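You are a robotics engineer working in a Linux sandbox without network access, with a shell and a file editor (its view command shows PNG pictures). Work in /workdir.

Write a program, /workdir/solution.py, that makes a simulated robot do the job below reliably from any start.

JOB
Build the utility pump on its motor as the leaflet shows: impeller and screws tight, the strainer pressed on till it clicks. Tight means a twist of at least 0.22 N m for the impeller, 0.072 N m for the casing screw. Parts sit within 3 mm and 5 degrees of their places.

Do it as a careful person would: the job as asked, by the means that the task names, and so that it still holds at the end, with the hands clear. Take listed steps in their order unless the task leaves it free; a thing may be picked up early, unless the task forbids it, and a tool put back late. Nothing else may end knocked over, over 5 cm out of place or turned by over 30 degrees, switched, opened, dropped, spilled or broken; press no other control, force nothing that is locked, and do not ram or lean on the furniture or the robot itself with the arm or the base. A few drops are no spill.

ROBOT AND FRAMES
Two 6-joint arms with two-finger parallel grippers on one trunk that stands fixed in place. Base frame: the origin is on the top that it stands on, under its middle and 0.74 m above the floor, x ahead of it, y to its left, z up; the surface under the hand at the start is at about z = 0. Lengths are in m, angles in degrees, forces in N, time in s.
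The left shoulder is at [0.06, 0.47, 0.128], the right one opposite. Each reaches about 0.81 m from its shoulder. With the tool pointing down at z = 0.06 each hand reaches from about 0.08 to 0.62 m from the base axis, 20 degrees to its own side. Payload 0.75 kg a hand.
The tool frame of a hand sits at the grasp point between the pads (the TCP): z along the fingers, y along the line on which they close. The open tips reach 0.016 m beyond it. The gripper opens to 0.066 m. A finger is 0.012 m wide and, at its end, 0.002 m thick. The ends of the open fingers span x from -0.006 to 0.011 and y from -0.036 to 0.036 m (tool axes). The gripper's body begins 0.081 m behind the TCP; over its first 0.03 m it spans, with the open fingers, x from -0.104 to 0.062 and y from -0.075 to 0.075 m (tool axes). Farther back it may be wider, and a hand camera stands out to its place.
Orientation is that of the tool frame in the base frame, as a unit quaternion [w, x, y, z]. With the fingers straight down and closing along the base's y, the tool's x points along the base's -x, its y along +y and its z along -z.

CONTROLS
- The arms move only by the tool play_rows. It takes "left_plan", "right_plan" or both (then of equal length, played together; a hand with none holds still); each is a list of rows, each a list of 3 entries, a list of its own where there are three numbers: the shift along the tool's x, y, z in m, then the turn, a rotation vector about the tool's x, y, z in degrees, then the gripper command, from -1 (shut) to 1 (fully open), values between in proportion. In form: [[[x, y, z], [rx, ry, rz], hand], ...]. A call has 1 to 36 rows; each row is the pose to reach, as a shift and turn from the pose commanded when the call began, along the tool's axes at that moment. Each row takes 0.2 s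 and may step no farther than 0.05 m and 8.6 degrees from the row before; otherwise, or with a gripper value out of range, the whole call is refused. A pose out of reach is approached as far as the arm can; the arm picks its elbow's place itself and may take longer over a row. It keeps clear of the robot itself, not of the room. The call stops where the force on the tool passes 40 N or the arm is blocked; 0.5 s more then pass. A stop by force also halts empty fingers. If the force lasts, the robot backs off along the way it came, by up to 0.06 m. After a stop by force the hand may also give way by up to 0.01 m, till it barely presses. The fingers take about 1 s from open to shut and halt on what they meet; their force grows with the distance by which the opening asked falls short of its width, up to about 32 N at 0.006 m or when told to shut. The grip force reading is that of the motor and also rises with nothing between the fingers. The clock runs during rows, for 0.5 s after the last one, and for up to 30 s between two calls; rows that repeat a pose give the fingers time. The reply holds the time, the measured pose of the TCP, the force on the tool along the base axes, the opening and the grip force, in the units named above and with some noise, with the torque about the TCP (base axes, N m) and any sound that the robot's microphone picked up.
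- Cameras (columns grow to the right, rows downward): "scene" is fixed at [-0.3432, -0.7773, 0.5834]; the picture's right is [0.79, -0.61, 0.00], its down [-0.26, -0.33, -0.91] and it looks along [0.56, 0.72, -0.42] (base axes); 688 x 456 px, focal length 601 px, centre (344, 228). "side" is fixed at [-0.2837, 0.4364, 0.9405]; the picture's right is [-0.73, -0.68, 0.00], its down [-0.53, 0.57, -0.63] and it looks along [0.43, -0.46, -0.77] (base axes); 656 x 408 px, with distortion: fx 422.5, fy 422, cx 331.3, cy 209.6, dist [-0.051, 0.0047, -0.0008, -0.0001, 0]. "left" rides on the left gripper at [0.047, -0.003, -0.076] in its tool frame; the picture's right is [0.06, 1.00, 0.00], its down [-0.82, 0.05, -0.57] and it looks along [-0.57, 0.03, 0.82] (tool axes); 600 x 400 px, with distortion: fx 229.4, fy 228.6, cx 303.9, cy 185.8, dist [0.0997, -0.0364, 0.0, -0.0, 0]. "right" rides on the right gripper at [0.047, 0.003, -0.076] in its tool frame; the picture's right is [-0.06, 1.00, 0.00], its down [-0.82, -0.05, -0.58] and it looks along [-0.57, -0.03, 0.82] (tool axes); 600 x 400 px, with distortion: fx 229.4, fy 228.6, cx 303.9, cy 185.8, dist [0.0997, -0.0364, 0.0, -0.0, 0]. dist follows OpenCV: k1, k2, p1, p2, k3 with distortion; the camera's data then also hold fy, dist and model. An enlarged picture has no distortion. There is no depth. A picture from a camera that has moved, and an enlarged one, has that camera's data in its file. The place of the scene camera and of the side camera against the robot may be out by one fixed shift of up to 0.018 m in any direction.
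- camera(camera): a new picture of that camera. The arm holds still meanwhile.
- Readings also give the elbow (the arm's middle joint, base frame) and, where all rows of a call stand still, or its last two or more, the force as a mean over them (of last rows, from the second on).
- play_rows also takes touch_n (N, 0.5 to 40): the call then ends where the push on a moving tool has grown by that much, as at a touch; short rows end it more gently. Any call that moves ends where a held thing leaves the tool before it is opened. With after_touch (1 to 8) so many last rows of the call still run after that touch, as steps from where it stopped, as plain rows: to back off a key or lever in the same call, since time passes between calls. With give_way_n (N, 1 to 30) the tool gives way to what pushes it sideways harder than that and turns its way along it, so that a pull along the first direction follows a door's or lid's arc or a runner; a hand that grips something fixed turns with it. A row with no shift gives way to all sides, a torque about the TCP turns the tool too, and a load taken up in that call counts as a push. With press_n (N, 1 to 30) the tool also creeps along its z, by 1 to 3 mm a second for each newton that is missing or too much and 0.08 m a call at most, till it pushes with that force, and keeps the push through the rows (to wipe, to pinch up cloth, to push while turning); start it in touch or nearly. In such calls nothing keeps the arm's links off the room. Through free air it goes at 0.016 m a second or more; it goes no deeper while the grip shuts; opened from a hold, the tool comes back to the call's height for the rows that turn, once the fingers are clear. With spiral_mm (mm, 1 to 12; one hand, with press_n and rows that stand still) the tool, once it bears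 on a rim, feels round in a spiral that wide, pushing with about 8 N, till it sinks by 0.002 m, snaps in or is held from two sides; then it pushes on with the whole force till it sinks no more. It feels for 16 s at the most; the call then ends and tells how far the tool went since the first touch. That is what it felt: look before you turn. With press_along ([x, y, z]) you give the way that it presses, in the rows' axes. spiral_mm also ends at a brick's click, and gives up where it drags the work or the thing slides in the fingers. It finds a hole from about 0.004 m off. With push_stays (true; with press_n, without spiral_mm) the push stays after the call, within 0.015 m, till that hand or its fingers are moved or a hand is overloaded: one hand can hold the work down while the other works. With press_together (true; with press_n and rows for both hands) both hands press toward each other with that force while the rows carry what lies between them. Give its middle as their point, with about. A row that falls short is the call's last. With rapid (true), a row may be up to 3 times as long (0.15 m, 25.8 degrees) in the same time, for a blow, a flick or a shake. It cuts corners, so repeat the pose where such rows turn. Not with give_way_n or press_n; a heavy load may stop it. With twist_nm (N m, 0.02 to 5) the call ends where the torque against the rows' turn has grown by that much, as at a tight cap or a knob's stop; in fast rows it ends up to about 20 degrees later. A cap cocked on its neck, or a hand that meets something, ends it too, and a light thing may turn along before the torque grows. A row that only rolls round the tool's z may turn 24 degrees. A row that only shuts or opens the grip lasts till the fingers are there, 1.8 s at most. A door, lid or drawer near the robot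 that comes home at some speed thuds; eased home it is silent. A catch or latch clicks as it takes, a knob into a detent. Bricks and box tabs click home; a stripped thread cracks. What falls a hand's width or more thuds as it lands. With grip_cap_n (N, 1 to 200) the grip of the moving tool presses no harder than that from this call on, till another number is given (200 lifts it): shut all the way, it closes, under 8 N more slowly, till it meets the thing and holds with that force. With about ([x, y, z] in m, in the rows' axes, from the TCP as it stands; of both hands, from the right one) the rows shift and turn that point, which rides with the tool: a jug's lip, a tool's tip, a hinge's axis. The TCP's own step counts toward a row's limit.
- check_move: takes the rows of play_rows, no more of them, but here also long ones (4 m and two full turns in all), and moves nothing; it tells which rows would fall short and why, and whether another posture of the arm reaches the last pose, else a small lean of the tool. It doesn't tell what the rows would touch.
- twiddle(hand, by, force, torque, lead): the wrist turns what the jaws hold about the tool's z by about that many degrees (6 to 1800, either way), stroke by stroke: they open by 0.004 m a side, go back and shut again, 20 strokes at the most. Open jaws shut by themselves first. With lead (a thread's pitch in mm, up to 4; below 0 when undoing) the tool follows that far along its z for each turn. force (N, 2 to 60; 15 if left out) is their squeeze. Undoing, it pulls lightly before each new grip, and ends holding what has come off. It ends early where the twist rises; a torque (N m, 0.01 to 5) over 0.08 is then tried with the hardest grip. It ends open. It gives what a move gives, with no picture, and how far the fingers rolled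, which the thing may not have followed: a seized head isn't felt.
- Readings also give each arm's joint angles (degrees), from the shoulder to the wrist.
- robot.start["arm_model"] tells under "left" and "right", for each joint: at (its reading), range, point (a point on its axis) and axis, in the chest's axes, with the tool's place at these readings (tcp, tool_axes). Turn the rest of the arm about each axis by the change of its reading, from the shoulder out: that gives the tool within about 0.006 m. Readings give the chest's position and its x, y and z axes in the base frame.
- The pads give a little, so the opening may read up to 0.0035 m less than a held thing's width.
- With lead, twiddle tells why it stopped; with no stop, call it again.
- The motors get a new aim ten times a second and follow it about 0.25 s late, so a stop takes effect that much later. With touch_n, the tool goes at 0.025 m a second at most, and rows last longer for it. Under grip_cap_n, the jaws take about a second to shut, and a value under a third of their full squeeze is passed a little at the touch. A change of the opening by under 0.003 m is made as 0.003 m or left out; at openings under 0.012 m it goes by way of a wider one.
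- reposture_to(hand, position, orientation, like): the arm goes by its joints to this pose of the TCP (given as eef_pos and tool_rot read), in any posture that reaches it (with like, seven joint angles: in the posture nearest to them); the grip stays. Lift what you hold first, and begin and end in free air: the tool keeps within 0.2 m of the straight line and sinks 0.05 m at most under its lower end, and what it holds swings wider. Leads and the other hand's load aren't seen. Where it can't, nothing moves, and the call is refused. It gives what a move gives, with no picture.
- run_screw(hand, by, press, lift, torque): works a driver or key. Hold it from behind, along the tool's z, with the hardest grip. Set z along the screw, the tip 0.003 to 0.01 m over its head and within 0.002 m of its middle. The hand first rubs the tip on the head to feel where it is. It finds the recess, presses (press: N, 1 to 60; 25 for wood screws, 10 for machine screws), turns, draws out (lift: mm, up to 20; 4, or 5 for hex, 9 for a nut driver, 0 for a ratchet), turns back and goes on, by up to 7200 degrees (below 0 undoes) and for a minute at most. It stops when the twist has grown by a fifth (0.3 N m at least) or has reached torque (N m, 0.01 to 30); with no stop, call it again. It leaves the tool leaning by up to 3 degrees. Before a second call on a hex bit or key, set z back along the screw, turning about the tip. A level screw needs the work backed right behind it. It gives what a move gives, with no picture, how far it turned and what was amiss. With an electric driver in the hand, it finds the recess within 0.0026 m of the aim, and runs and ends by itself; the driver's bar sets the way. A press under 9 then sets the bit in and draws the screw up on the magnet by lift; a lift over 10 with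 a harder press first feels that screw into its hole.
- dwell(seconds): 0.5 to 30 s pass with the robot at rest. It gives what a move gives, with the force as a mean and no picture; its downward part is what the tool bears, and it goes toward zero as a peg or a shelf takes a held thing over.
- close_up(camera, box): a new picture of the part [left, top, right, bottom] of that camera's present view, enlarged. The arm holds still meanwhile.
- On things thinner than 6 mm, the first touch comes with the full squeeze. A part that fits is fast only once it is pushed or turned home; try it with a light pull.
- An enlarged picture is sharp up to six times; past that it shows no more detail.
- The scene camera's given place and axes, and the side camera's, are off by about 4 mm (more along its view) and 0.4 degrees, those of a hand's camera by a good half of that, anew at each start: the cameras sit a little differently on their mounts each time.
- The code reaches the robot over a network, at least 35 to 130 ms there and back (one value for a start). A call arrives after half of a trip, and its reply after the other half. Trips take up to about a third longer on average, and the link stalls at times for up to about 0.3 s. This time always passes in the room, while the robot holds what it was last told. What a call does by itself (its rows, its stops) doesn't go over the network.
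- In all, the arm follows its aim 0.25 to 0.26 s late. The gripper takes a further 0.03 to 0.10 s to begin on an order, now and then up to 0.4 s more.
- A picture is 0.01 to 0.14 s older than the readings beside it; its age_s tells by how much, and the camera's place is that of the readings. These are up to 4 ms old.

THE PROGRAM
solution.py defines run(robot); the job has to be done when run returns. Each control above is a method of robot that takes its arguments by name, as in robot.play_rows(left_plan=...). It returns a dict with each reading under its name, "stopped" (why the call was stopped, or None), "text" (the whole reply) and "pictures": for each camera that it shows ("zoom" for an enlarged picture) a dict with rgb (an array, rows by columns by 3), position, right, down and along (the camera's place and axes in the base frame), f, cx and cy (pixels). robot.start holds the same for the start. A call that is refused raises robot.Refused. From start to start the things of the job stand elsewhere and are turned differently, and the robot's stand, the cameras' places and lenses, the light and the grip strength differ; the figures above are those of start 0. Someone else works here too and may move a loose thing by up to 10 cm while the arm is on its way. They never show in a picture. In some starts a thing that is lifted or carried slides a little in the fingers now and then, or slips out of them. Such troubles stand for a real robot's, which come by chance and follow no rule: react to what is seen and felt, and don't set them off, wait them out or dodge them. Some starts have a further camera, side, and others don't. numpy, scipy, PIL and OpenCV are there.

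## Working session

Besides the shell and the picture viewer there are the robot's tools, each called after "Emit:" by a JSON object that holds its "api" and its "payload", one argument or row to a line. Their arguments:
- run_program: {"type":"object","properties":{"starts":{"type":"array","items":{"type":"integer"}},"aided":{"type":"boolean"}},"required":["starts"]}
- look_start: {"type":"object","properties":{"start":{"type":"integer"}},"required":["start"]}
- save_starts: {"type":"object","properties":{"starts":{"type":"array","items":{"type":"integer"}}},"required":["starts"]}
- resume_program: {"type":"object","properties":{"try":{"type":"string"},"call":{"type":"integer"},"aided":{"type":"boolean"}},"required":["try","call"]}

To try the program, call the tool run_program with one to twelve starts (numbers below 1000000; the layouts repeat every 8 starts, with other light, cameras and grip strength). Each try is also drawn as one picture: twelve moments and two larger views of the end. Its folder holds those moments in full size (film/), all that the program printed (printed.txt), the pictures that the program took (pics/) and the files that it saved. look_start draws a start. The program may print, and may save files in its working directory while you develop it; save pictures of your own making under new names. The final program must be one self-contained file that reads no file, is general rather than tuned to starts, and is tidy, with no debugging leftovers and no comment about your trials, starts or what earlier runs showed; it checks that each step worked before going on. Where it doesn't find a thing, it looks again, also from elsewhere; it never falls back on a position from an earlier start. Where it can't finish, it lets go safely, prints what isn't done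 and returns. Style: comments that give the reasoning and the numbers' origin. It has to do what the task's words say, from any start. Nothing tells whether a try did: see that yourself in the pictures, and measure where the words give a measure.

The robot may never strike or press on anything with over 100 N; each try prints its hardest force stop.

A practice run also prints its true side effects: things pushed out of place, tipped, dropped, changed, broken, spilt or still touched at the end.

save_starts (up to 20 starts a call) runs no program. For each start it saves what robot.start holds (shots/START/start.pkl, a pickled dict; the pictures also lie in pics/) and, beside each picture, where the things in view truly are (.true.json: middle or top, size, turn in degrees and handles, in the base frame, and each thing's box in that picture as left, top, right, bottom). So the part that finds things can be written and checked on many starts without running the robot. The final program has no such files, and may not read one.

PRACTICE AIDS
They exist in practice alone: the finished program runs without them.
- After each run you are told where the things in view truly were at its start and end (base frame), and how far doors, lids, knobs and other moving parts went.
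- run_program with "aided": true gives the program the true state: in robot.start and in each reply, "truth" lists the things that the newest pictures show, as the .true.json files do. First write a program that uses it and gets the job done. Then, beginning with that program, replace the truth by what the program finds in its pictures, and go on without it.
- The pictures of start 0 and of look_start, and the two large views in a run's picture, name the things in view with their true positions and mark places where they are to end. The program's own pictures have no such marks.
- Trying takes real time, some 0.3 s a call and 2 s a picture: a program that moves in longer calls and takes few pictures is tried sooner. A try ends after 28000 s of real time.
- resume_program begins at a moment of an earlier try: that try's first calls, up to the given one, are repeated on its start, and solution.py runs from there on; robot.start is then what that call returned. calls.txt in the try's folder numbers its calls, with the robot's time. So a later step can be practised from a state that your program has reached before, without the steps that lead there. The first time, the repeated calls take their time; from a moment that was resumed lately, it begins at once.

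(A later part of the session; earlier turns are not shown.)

```bash
cd /workdir && grep -v calibration runs/026_start15/log.txt | tail -60 && ls src dev && wc -l src/*.py dev/*.py && cat solution.py
```

```text
[275 354s]   locate 0.71 680 [-13.11  12.8   -0.47] [ 0.13 -0.26 -0.25]
[278 357s]   locate 0.63 691 [-0.36  0.42 -0.16] [ 0.29  0.   -0.08]
[278 357s] [ 267.3  -194.01   -0.63]
[279 359s]   land [ 5.27 -1.88  2.59] 0.77 [0. 0. 0. 0. 0. 0.]
[280 360s]   land [-0.5  -0.22 -0.65] 0.30 [ 0.46  0.08  0.45  0.84 -0.34  0.2 ]
[281 360s]   locate 0.62 661 [-0.11  0.15  0.07] [ 0.31 -0.1   0.03]
[281 360s] [ 267.19 -193.86   -0.55]
[283 363s] at grasp [-0.06  0.31 -0.03] [1.9 0.4 4.2]
[284 364s] shut 0.0376 32.7 [0.71 0.59 1.16] [ 0.48 -0.8   3.55]
[286 365s]   locate 0.67 509 [0.27 0.08 0.09] [ 0.63 -0.3  -0.05]
[286 365s] held [ 1.83 -0.29 52.81] [ 0.01  0.   -1.  ]
[290 369s]   locate 0.63 405 [ 0.01  0.03 -0.2 ] [ 0.09 -0.11 -0.03]
[290 369s] held [ 1.79 -0.29 52.91] [0.97 0.26] -99.69865792370744
[291 371s]   land [ -2.18  -0.15 -21.75] 2.42 [ 0.46  0.08  0.45  0.84 -0.34  0.2 ]
[292 373s]   land [ 0.36 -0.65  1.  ] 0.22 [ 0.11 -2.01 -0.13  1.07  0.02  0.51]
[294 373s]   locate 0.63 407 [-0.09 -0.01  0.01] [ 0.02  0.06 -0.01]
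[294 373s] held [ 1.79 -0.31 52.9 ] [0.97 0.2 ] -99.70273448561107
[295 375s]   land [ 0.65 -0.48  1.23] 0.14 [ 0.11 -2.01 -0.13  1.07  0.02  0.51]
[296 377s]   land [-0.63 -0.09  3.03] 0.11 [ 0.16 -1.89 -0.21  1.07  0.03  0.51]
[297 379s]   land [ 0.35  0.47 -0.15] 0.06 [ 0.09 -1.77  0.17  1.08 -0.36  0.43]
[297 379s] low [ 0.35  0.47 15.85 -0.02  0.06 -0.01]
[298 379s]   locate 0.62 406 [ 0.03 -0.42 -0.19] [ 0.04 -0.01  0.03]
[298 379s] held [ 1.77 -0.3  52.92] [1.  0.2] -99.67982417646633
[298 379s] CHECKPOINT caselow call 298
[299 381s] push 0 [0.23 0.37 4.26] [ 5.15 19.91  2.99] [-0.12  0.08  0.11]
[300 382s] push 0 [0.12 0.52 3.61] [ 4.4  16.27  6.37] [-0.19 -0.05  0.06]
[301 384s] push 5 [0.3  0.87 1.49] [2.56 5.46 2.05] [ 0.07 -0.08  0.18]
[302 385s] push 10 [0.21 0.82 1.38] [ 3.55 13.7  10.01] [-0.17 -0.12  0.09]
[303 387s] push 15 [0.11 0.61 1.17] [-1.21 -8.08  3.27] [ 0.24 -0.02  0.13]
[304 388s] push 20 [ 0.    0.16 -0.01] [ 2.76  5.94 13.12] [-0.04  0.05  0.08]
[305 390s] push -3 [-0.38 -0.21  0.5 ] [-0.25 -2.06 -6.07] [ 0.26 -0.18  0.09]
[305 390s] down [-0.38 -0.21  4.1  -0.12 -0.18 -0.15]
[306 390s]   locate 0.62 405 [-0.09 -0.01  0.57] [ 0.3  -0.15 -0.24]
[306 390s] held [ 1.27 -0.45 52.07] [1.26 0.39] -99.46637571246045
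[311 396s]   locate 0.64 774 [ 0.16 -0.3   0.25] [ 0.09 -0.43 -0.59]
[311 396s] on motor [ 0.16 -0.3   4.25] [-0.43 -0.09] -0.59 [(array([184.,  18., 129.]), -90.0, 0)]
[314 399s]   locate 0.54 787 [-0.69 -0.29  0.06] [ 0.17 -0.05 -0.42]
[314 399s] on motor [-0.69 -0.29  4.06] [-0.05 -0.17] -0.42 [(array([184.,  18., 129.]), -90.0, 0)]
[314 399s] CHECKPOINT casing call 314
dev:
__pycache__
cal6.pkl
cams10.pkl
dbg.py
exp.py
geo.py
kept.py
mot_places.pkl
obs12.pkl
sess.py
sheet.py
ss.py
t1.py
t10.py
t11.py
t12.py
t13.py
t14.py
t15.py
t16.py
t17.py
t18.py
t2.py
t3.py
t4.py
t5.py
t6.py
t7.py
t8.py
t9.py
x0.py
x1.py

src:
__pycache__
a_geom.py
a_log.py
b_vision.py
c_arm.py
d_parts.py
e_find.py
f_cell.py
g_hands.py
    81 src/a_geom.py
    32 src/a_log.py
   259 src/b_vision.py
   391 src/c_arm.py
   107 src/d_parts.py
    22 src/e_find.py
   201 src/f_cell.py
    34 src/g_hands.py
    22 dev/dbg.py
    60 dev/exp.py
    81 dev/geo.py
     9 dev/kept.py
    22 dev/sess.py
    12 dev/sheet.py
     7 dev/ss.py
    11 dev/t1.py
    22 dev/t10.py
    17 dev/t11.py
    14 dev/t12.py
    31 dev/t13.py
     5 dev/t14.py
    23 dev/t15.py
    15 dev/t16.py
     8 dev/t17.py
    19 dev/t18.py
    30 dev/t2.py
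    25 dev/t3.py
    31 dev/t4.py
    32 dev/t5.py
    31 dev/t6.py
    19 dev/t7.py
    47 dev/t8.py
    28 dev/t9.py
    50 dev/x0.py
    60 dev/x1.py
  1858 total
import sys; sys.path[:0]=['/workdir/src','/workdir/dev']
from exp import *
def run(robot):
    robot=Spy(robot); c=restore(robot,'025','gasket'); L,R=c.arms; a=R; I=np.eye(4); part=CASING
    M=c.motor[:3,3]; P=c.places[part][:3,3]; out=c.outward(a,P)
    c.travel(a,[a.view(P+UP*0.03,0.22,out,0,17)],grip=1)
    seen=c.locate(a,part.shape,c.places[part],0.17,0.02,(0.005,0.005,0.003,.5,.5,4),range(-20,21,5),middle=0.03); c.places[part]=upright(seen.place)
    h=c.outward(a,M)-bearing(c.motor[:3,0])+bearing(seen.place[:3,0])
    held=take(c,a,part,0.038,width=0.0376,headings=[h-out])
    def goal(z): return c.motor@shift(z=z)@inverse(held)
    c.travel(a,[goal(0.055)]); c.read_motor(a)
    def again():
        seen=c.locate(a,part.shape,a.tool@held,0.15,0.004,(0.002,0.002,0.004,3,3,2),middle=0.025); h=inverse(a.tool)@seen.place; log('held',h[:3,3]*1000,np.degrees(h[:2,2]),bearing(h[:3,0])); return h
    held=again(); c.loads[a.name]=(part,held)
    a.land(goal(0.036),held[:3,3],0.0008); c.read_motor(a); held=again()
    a.land(goal(0.016),held[:3,3],0.0006); log('low',rel(c,a,held)); again()
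    save(c,'caselow',held=held)
    push_down(c,a,goal(0.0036),0.1036,25,held[:3,3],least=15); log('down',rel(c,a,held)); again()
    a.open_to(0.055); del c.loads[a.name]; a.rise(0.03)
    for dh in (-40,40):
        c.travel(a,[a.view(M+UP*0.02,0.22,c.outward(a,M)+dh,l,17) for l in (20,30)],grip=1)
        seen=c.locate(a,part.shape,c.motor@shift(z=0.004),0.17,0.004,(0.002,0.002,0.004,2,2,2),middle=0.015)
        T=inverse(c.motor)@seen.place; log('on motor',T[:3,3]*1000,np.degrees(T[:2,2]),'%.2f'%bearing(T[:3,0]),tr(c.robot,part))
    c.built.append((part.shape,shift(z=0.0036))); c.built_top=0.054
    save(c,'casing')
```

```bash
cd /workdir && cat src/a_geom.py src/a_log.py src/b_vision.py
```

```text
import cv2
import numpy as np
from scipy.spatial.transform import Rotation

MM = 0.001
UP = np.array([0.0, 0.0, 1.0])


# ---------------------------------------------------------------------------------------
# Poses are 4 x 4 matrices, lengths are in m and angles in degrees unless said otherwise.
# ---------------------------------------------------------------------------------------

def pose(rotation=None, position=(0, 0, 0)):
    result = np.eye(4)
    if rotation is not None:
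        result[:3, :3] = rotation
    result[:3, 3] = position
    return result


def shift(x=0.0, y=0.0, z=0.0):
    return pose(None, (x, y, z))


def spin(vector):
    """The rotation matrix of a rotation vector in radians."""
    return cv2.Rodrigues(np.asarray(vector, float))[0]


def spin_vector(rotation):
    return Rotation.from_matrix(rotation).as_rotvec()


def turn_z(degrees):
    return pose(spin(UP * np.radians(degrees)))


def inverse(frame):
    return pose(frame[:3, :3].T, -frame[:3, :3].T @ frame[:3, 3])


def carry(frame, points):
    return np.asarray(points) @ frame[:3, :3].T + frame[:3, 3]


def nudge(frame, step):
    """The frame shifted by step[:3] and turned by step[3:] (radians), in its own axes."""
    return frame @ pose(spin(step[3:]), step[:3])


def gap(frame, other):
    """The step with which nudge() takes frame to other."""
    between = inverse(frame) @ other
    return np.r_[between[:3, 3], spin_vector(between[:3, :3])]


def unit(vector):
    return vector / np.linalg.norm(vector, axis=-1, keepdims=True)


def wrap(degrees, period=360.0):
    return (degrees + period / 2) % period - period / 2


def bearing(vector):
    return float(np.degrees(np.arctan2(vector[1], vector[0])))


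def angle_between(a, b):
    return float(np.degrees(np.arctan2(np.linalg.norm(np.cross(a, b)), np.dot(a, b))))


def swing(a, b):
    """The smallest rotation that takes direction a to direction b."""
    axis = np.cross(a, b)
    return spin(axis / max(np.linalg.norm(axis), 1e-12) * np.radians(angle_between(a, b)))


def polar(radius, degrees, z=0.0):
    angle = np.radians(degrees)
    return np.array([radius * np.cos(angle), radius * np.sin(angle), z])
import os, sys, time, pickle, numpy as np, cv2
np.set_printoptions(precision=2, suppress=True, linewidth=220)
STATE = dict(n=0, robot=None, t0=time.time(), pics=0)
def log(*a):
    with open(STATE.get('file', 'log.txt'), 'a') as f: print('[%d %.0fs]' % (STATE['n'], STATE.get('t', 0)), *a, file=f)
def remarks(r):
    return [l for l in r['text'].split('\n') if l and not l.startswith(('left_', 'right_', 'chest', 't:', 'left joints', 'right joints'))]
class Spy:
    """counts calls"""
    def __init__(s, robot):
        s.r = robot; s.start = robot.start; s.Refused = robot.Refused; s.truth = robot.start.get('truth'); STATE['robot'] = s
    def __getattr__(s, k):
        f = getattr(s.r, k)
        def g(**kw):
            r = f(**kw); STATE['n'] += 1
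            if 't' in r: STATE['t'] = r['t']
            if r.get('truth'): s.truth = r['truth']
            if k not in ('close_up', 'camera') and remarks(r) and remarks(r) != ['every row is in reach']: log(k, remarks(r))
            return r
        return g
def keep_picture(arm, picture):
    picture.number = STATE['n']
    os.makedirs('kept', exist_ok=True)
    pickle.dump(dict(hand=arm.name, joints=picture.joints, frame=picture.frame, mount=arm.mount, opening=arm.opening, f=picture.f, centre=picture.centre,
                     values=arm.calibration.values.copy(), png=cv2.imencode('.png', picture.rgb)[1], masked=np.packbits(picture.masked)), open('kept/%04d.pkl' % STATE['n'], 'wb'))
def show(picture, items, tag=''):
    from dbg import draw
    os.makedirs('seen', exist_ok=True)
    im = np.ascontiguousarray(draw(picture, items, flip=True))
    cv2.putText(im, '%s %s' % (getattr(picture, 'number', ''), tag), (5, 18), 0, 0.55, (255, 0, 255), 2)
    STATE['pics'] += 1
    cv2.imwrite('seen/%04d_%03d.jpg' % (getattr(picture, 'number', 0), STATE['pics']), im[..., ::-1], [1, 90])
from a_geom import *  # BUILD-DROP
from a_log import log, remarks, keep_picture, show  # BUILD-DROP


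# ---------------------------------------------------------------------------------------
# Seeing: the outline of a part of known shape is laid over the edges in a picture.
# Edges, unlike colours, stay where they are when the light changes.
# ---------------------------------------------------------------------------------------

class Shape:
    """What a part looks like, in mm in its own frame (z up its axis).

    tubes   (x, y, inner radius, outer radius, bottom, top): solids that hide edges
    boxes   (x0, x1, y0, y1, z0, z1): likewise
    circles (x, y, z, radius) and lines (from, to): edges that show
    sides   (x, y, radius, bottom, top): round walls, whose outline moves with the eye
    """

    def __init__(self, tubes=(), boxes=(), circles=(), lines=(), sides=()):
        self.tubes = np.reshape(tubes, (-1, 6)) * MM
        self.boxes = np.reshape(boxes, (-1, 3, 2)) * MM
        self.circles = np.reshape(circles, (-1, 4)) * MM
        self.lines = np.reshape(lines, (-1, 2, 3)) * MM
        self.sides = np.reshape(sides, (-1, 5)) * MM

    def __add__(self, other):
        both = Shape()
        for name, rows in vars(self).items():
            setattr(both, name, np.concatenate([rows, getattr(other, name)]))
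        return both

    def hides(self, points, eye):
        """Which points are hidden from the eye. Solids shrink by 0.15 mm, or each would
        hide its own edges."""
        slack = 0.15 * MM
        ray = eye - points
        ray[np.abs(ray) < 1e-9] = 1e-9
        hidden = np.zeros(len(points), bool)
        flat = np.sum(ray[:, :2] ** 2, 1)
        for x, y, inner, outer, bottom, top in self.tubes:
            ends = (np.array([[bottom + slack], [top - slack]]) - points[:, 2]) / ray[:, 2]
            first, last = np.maximum(ends.min(0), 0), np.minimum(ends.max(0), 1)
            start = points[:, :2] - (x, y)
            nearest = np.clip(-np.sum(start * ray[:, :2], 1) / flat, first, last)
            out = [np.hypot(*(start + t[:, None] * ray[:, :2]).T) for t in (first, last, nearest)]
            hidden |= ((first < last) & (out[2] < outer - slack)
                       & (np.maximum(out[0], out[1]) > inner + slack))
        for box in self.boxes:
            ends = ((box + (slack, -slack))[None] - points[:, :, None]) / ray[:, :, None]
            hidden |= np.maximum(ends.min(2).max(1), 0) < np.minimum(ends.max(2).min(1), 1)
        return hidden

    def edges(self, eye, spacing):
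        """Points on the edges that the eye sees, with their directions and edge numbers."""
        points, ways = [], []
        for x, y, z, radius in self.circles:
            angle = np.linspace(0, 2 * np.pi, max(12, int(2 * np.pi * radius / spacing)), False)
            cos, sin = np.cos(angle), np.sin(angle)
            points.append(np.c_[x + radius * cos, y + radius * sin, z + 0 * cos])
            ways.append(np.c_[-sin, cos, 0 * cos])
        lines = list(self.lines)
        for x, y, radius, bottom, top in self.sides:
            toward = eye[:2] - (x, y)
            half = np.degrees(np.arccos(min(1, radius / max(np.linalg.norm(toward), 1e-9))))
            for side in (-half, half):
                foot = polar(radius, bearing(toward) + side) + (x, y, 0)
                lines.append((foot + bottom * UP, foot + top * UP))
        for start, end in lines:
            count = max(1, int(np.linalg.norm(end - start) / spacing))
            points.append(start + np.outer((np.arange(count) + 0.5) / count, end - start))
            ways.append(np.tile(unit(end - start), (count, 1)))
        numbers = np.concatenate([np.full(len(p), i) for i, p in enumerate(points)])
        points, ways = np.concatenate(points), np.concatenate(ways)
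        seen = ~self.hides(points, eye)
        return points[seen], ways[seen], numbers[seen]


class Picture:
    """An undistorted picture. `frame` is the camera's pose (x right, y down, z ahead)."""

    def __init__(self, data):
        self.rgb = np.asarray(data["rgb"])
        self.f, self.centre = data["f"], np.array([data["cx"], data["cy"]]) - 0.5
        axes = np.column_stack([data["right"], data["down"], data["along"]])
        self.frame = pose(Rotation.from_matrix(axes).as_matrix(), data["position"])
        self.size = np.array(self.rgb.shape[1::-1])
        self.masked = np.zeros(self.rgb.shape[:2], np.uint8)
        # On a log scale an edge between two blacks counts like one between two whites.
        self.tone = np.log(self.rgb.astype(np.float32) + 20)
        self._slopes = {}

    def pixel(self, points):
        """Where points given in the camera's frame show."""
        return self.centre + self.f * points[..., :2] / np.maximum(points[..., 2:], 1e-6)

    def ray(self, pixels):
        flat = (np.asarray(pixels, float) - self.centre) / self.f
        return np.concatenate([flat, np.ones_like(flat[..., :1])], -1)

    def shows(self, pixels, border=3):
        inside = np.all((pixels > border) & (pixels < self.size - 1 - border), -1)
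        column, row = np.clip(np.rint(pixels), 0, self.size - 1).astype(int).T
        return inside & (self.masked[row, column] == 0)

    def slopes(self, blur):
        """The tone's gradients along columns and rows, and the level that grain gives them."""
        if blur not in self._slopes:
            soft = cv2.GaussianBlur(self.tone, (0, 0), blur)
            along = [cv2.Scharr(soft, -1, *way, scale=1 / 32) for way in ((1, 0), (0, 1))]
            power = np.mean(along[0][::3, ::3] ** 2 + along[1][::3, ::3] ** 2, -1)
            grain = np.sqrt(np.median(np.append(power[self.masked[::3, ::3] == 0], 0)))
            self._slopes[blur] = (*along, float(grain) + 0.001 / blur)
        return self._slopes[blur]

    def edge_field(self, blur):
        """Per pixel, an edge's direction as a doubled angle, of length 1 where it is clear."""
        dx, dy, grain = self.slopes(blur)
        xx, yy, xy = np.mean(dx * dx, -1), np.mean(dy * dy, -1), np.mean(dx * dy, -1)
        field = np.dstack([xx - yy, 2 * xy]) / (xx + yy + (3 * grain) ** 2)[..., None]
        field[self.masked > 0] = 0
        return field

    def overhead(self, scale, low, high):
        """The bench between two corners as the same eye would see it looking straight down."""
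        eye = self.frame[:3, 3]
        columns, rows = ((np.array(high) - low) / scale).astype(int)
        axes = np.diag([1.0, -1.0, -1.0])
        f, cx, cy = eye[2] / scale, (eye[0] - low[0]) / scale, (high[1] - eye[1]) / scale
        own = np.array([[self.f, 0, self.centre[0]], [0, self.f, self.centre[1]], [0, 0, 1]])
        back = own @ self.frame[:3, :3].T @ axes @ np.array([[1, 0, 0.5 - cx], [0, 1, 0.5 - cy], [0, 0, f]])
        flags = cv2.INTER_LINEAR | cv2.WARP_INVERSE_MAP
        rgb = cv2.warpPerspective(self.rgb, back, (columns, rows), flags=flags, borderMode=cv2.BORDER_REPLICATE)
        result = Picture(dict(rgb=rgb, f=f, cx=cx, cy=cy, position=eye, right=axes[0], down=axes[1], along=axes[2]))
        result.masked = cv2.warpPerspective(self.masked, back, (columns, rows), flags=flags, borderValue=1)
        result.masked[np.tensordot(back[2, :2], np.indices((rows, columns))[::-1], 1) + back[2, 2] <= 0] = 1
        return result

    def colour(self, place, points):
        """The median log colour at points of a frame (given in the camera's), or None."""
        pixels = self.pixel(carry(place, points))
        columns, rows = np.rint(pixels[self.shows(pixels)]).astype(int).T
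        return np.median(self.tone[rows, columns], 0) if len(rows) > len(points) / 4 else None

    def outline(self, shape, place, step, screens=(), anywhere=False):
        """The edges of a shape at `place` (in the camera's frame), `step` pixels apart, but
        for those behind screens, which are (shape, place) pairs."""
        distance = max(np.linalg.norm(place[:3, 3]), 0.08)
        points, ways, numbers = shape.edges(inverse(place)[:3, 3], step * distance / self.f)
        here = carry(place, points)
        pixels = self.pixel(here)
        along = self.pixel(here + 1e-5 * ways @ place[:3, :3].T) - pixels
        keep = (here[:, 2] > 0.02) & (anywhere | self.shows(pixels)) & (np.linalg.norm(along, axis=1) > 1e-9)
        for screen, at in screens:
            keep &= ~screen.hides(carry(inverse(at), here), inverse(at)[:3, 3])
        normals = unit(along[keep])[:, ::-1] * (1, -1)
        return points[keep], pixels[keep], normals, numbers[keep]

    def across(self, pixels, normals, reach, blur):
        """For each outline point, how far along its normal the likeliest edge lies, and
        how clear that is (0 to 1)."""
        dx, dy, grain = self.slopes(blur)
        steps = np.arange(-np.ceil(reach) - 1, np.ceil(reach) + 1.1, 0.5, dtype=np.float32)
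        grid = (pixels[:, None] + steps[:, None] * normals[:, None]).astype(np.float32)
        gx, gy = (cv2.remap(d, grid[..., 0], grid[..., 1], cv2.INTER_CUBIC) for d in (dx, dy))
        nx, ny = normals[:, 0, None, None], normals[:, 1, None, None]
        power = np.mean((gx * nx + gy * ny) ** 2, -1)
        skew = np.mean((gx * ny - gy * nx) ** 2, -1)
        clear = (power / (power + 6 * skew + (3 * grain) ** 2))[:, 1:-1]
        before, at, after = (np.sqrt(power[:, i:len(steps) - 2 + i]) for i in range(3))
        merit = ((at >= before) & (at > after)) * clear * at ** 0.3
        best = np.argmax(merit * np.exp(-(steps[1:-1] / reach) ** 2), 1)
        pick = np.arange(len(pixels)), best
        bend = np.maximum(2 * at[pick] - before[pick] - after[pick], 1e-9)
        offsets = steps[1:-1][best] + np.clip(0.25 * (after[pick] - before[pick]) / bend, -0.5, 0.5)
        return offsets, clear[pick] * (merit[pick] > 0)


class Fit:
    """A shape's place, the share of its outline that lies on edges, and how many points."""

    def __init__(self, place, score, count, weight=None):
        self.place, self.score, self.count, self.weight = place, score, count, weight


def fit(picture, shape, place, spread, reaches=(6, 4, 3, 2, 1.5, 1.5), screens=(), expected=None):
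    """Draws a shape's outline onto the nearest edges by Gauss-Newton steps.

    spread: how far the shape may be from the expected place, along and about its own axes
    (m, degrees); it holds what the picture leaves open, such as a ring's turn.
    """
    expected = place if expected is None else expected
    stiffness = np.diag(1 / np.r_[spread[:3], np.radians(spread[3:])] ** 2)
    score, count, weight = 0.0, 0, stiffness
    for reach in reaches:
        points, pixels, normals, _ = picture.outline(shape, place, 3, screens)
        count = len(points)
        if count < 8:
            return Fit(place, 0.0, count, stiffness)
        offsets, clear = picture.across(pixels, normals, reach, 1.0 if reach < 5 else 1.6)
        targets = np.sum(pixels * normals, 1) + offsets
        for _ in range(3):
            here = carry(place, points)
            misses = targets - np.sum(picture.pixel(here) * normals, 1)
            push = np.c_[normals, -np.sum(normals * here[:, :2], 1) / here[:, 2]]
            push = push * (picture.f / here[:, 2:]) @ place[:3, :3]
            rows = np.c_[push, np.cross(points, push)]
            # Neighbouring points err together, so each counts as good to 1.5 px only.
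            trust = clear * np.maximum(0, 1 - (misses / reach) ** 2) ** 2 / max(1.5, reach / 2) ** 2
            weight = rows.T @ (rows * trust[:, None]) + stiffness
            pull = rows.T @ (trust * misses) + stiffness @ gap(place, expected)
            place = nudge(place, np.linalg.solve(weight, pull))
        score = float(np.mean(clear * np.exp(-(misses / 1.0) ** 2)))
    return Fit(place, score, count, weight)


def slide_search(picture, shape, guesses, reach, screens=(), keep=4, blur=1.6):
    """Slides the outline of each guessed place over the picture by up to `reach` (m). Gives
    the best matches as (share of the outline on edges, the guess, the ray to its origin)."""
    depth = np.linalg.norm(guesses[0][:3, 3])
    span = int(min(reach * picture.f / depth, picture.size.max()) / 2) + 1
    field = cv2.GaussianBlur(picture.edge_field(blur), (0, 0), 1.2)[::2, ::2]
    height, width = field.shape[:2]
    found = []
    for place in guesses:
        _, pixels, normals, _ = picture.outline(shape, place, 3, screens, anywhere=reach > 1)
        if len(pixels) < 8:
            continue
        cells = np.rint(pixels / 2).astype(int)
        low, size = cells.min(0), np.ptp(cells, axis=0) + 1
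        stencil = np.zeros((*size[::-1], 2), np.float32)
        np.add.at(stencil, tuple((cells - low).T[::-1]),
                  np.c_[normals[:, 0] ** 2 - normals[:, 1] ** 2, 2 * normals.prod(1)])
        padded = np.pad(field, ((size[1], size[1]), (size[0], size[0]), (0, 0)))
        first = np.maximum(low - span, -size) if reach < 1 else -size
        last = np.minimum(low + span, (width, height)) if reach < 1 else np.array([width, height])
        window = padded[first[1] + size[1]:last[1] + 2 * size[1], first[0] + size[0]:last[0] + 2 * size[0]]
        match = cv2.matchTemplate(window, stencil, cv2.TM_CCORR) / (len(pixels) + 10)
        for _ in range(2 if len(guesses) > 1 else keep):
            _, value, _, at = cv2.minMaxLoc(match)
            found.append((value, place, picture.ray(picture.pixel(place[:3, 3]) + 2 * (at + first - low))))
            cv2.circle(match, at, 3 if reach < 1 else int(size.min() / 3) + 2, -1.0, -1)
    found.sort(key=lambda entry: -entry[0])
    return found[:keep]


def spot(picture, shape, guess, reach, spread, turns=(0,), scales=(1,), screens=(), level=True):
    """The best fit of a shape within `reach` of a guessed place (all in the camera's frame).

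    The guess is tried at several turns about its axis and distances from the eye. With
    `level`, a match that lies to one side stays at the height of the guess.
    """
    guesses = [pose(guess[:3, :3], guess[:3, 3] * scale) @ turn_z(turn) for turn in turns for scale in scales]
    best = Fit(guess, 0.0, 0)
    for _, place, ray in slide_search(picture, shape, guesses, reach, screens, 5, 2.0):
        axis = place[:3, 2] if level else unit(place[:3, 3])
        moved = pose(place[:3, :3], ray * (place[:3, 3] @ axis) / (ray @ axis))
        tried = fit(picture, shape, moved, spread, (10, 7, 5, 3, 2, 1.5, 1.5), screens)
        best = tried if tried.score * min(tried.count, 40) > best.score * min(best.count, 40) else best
    return best
```

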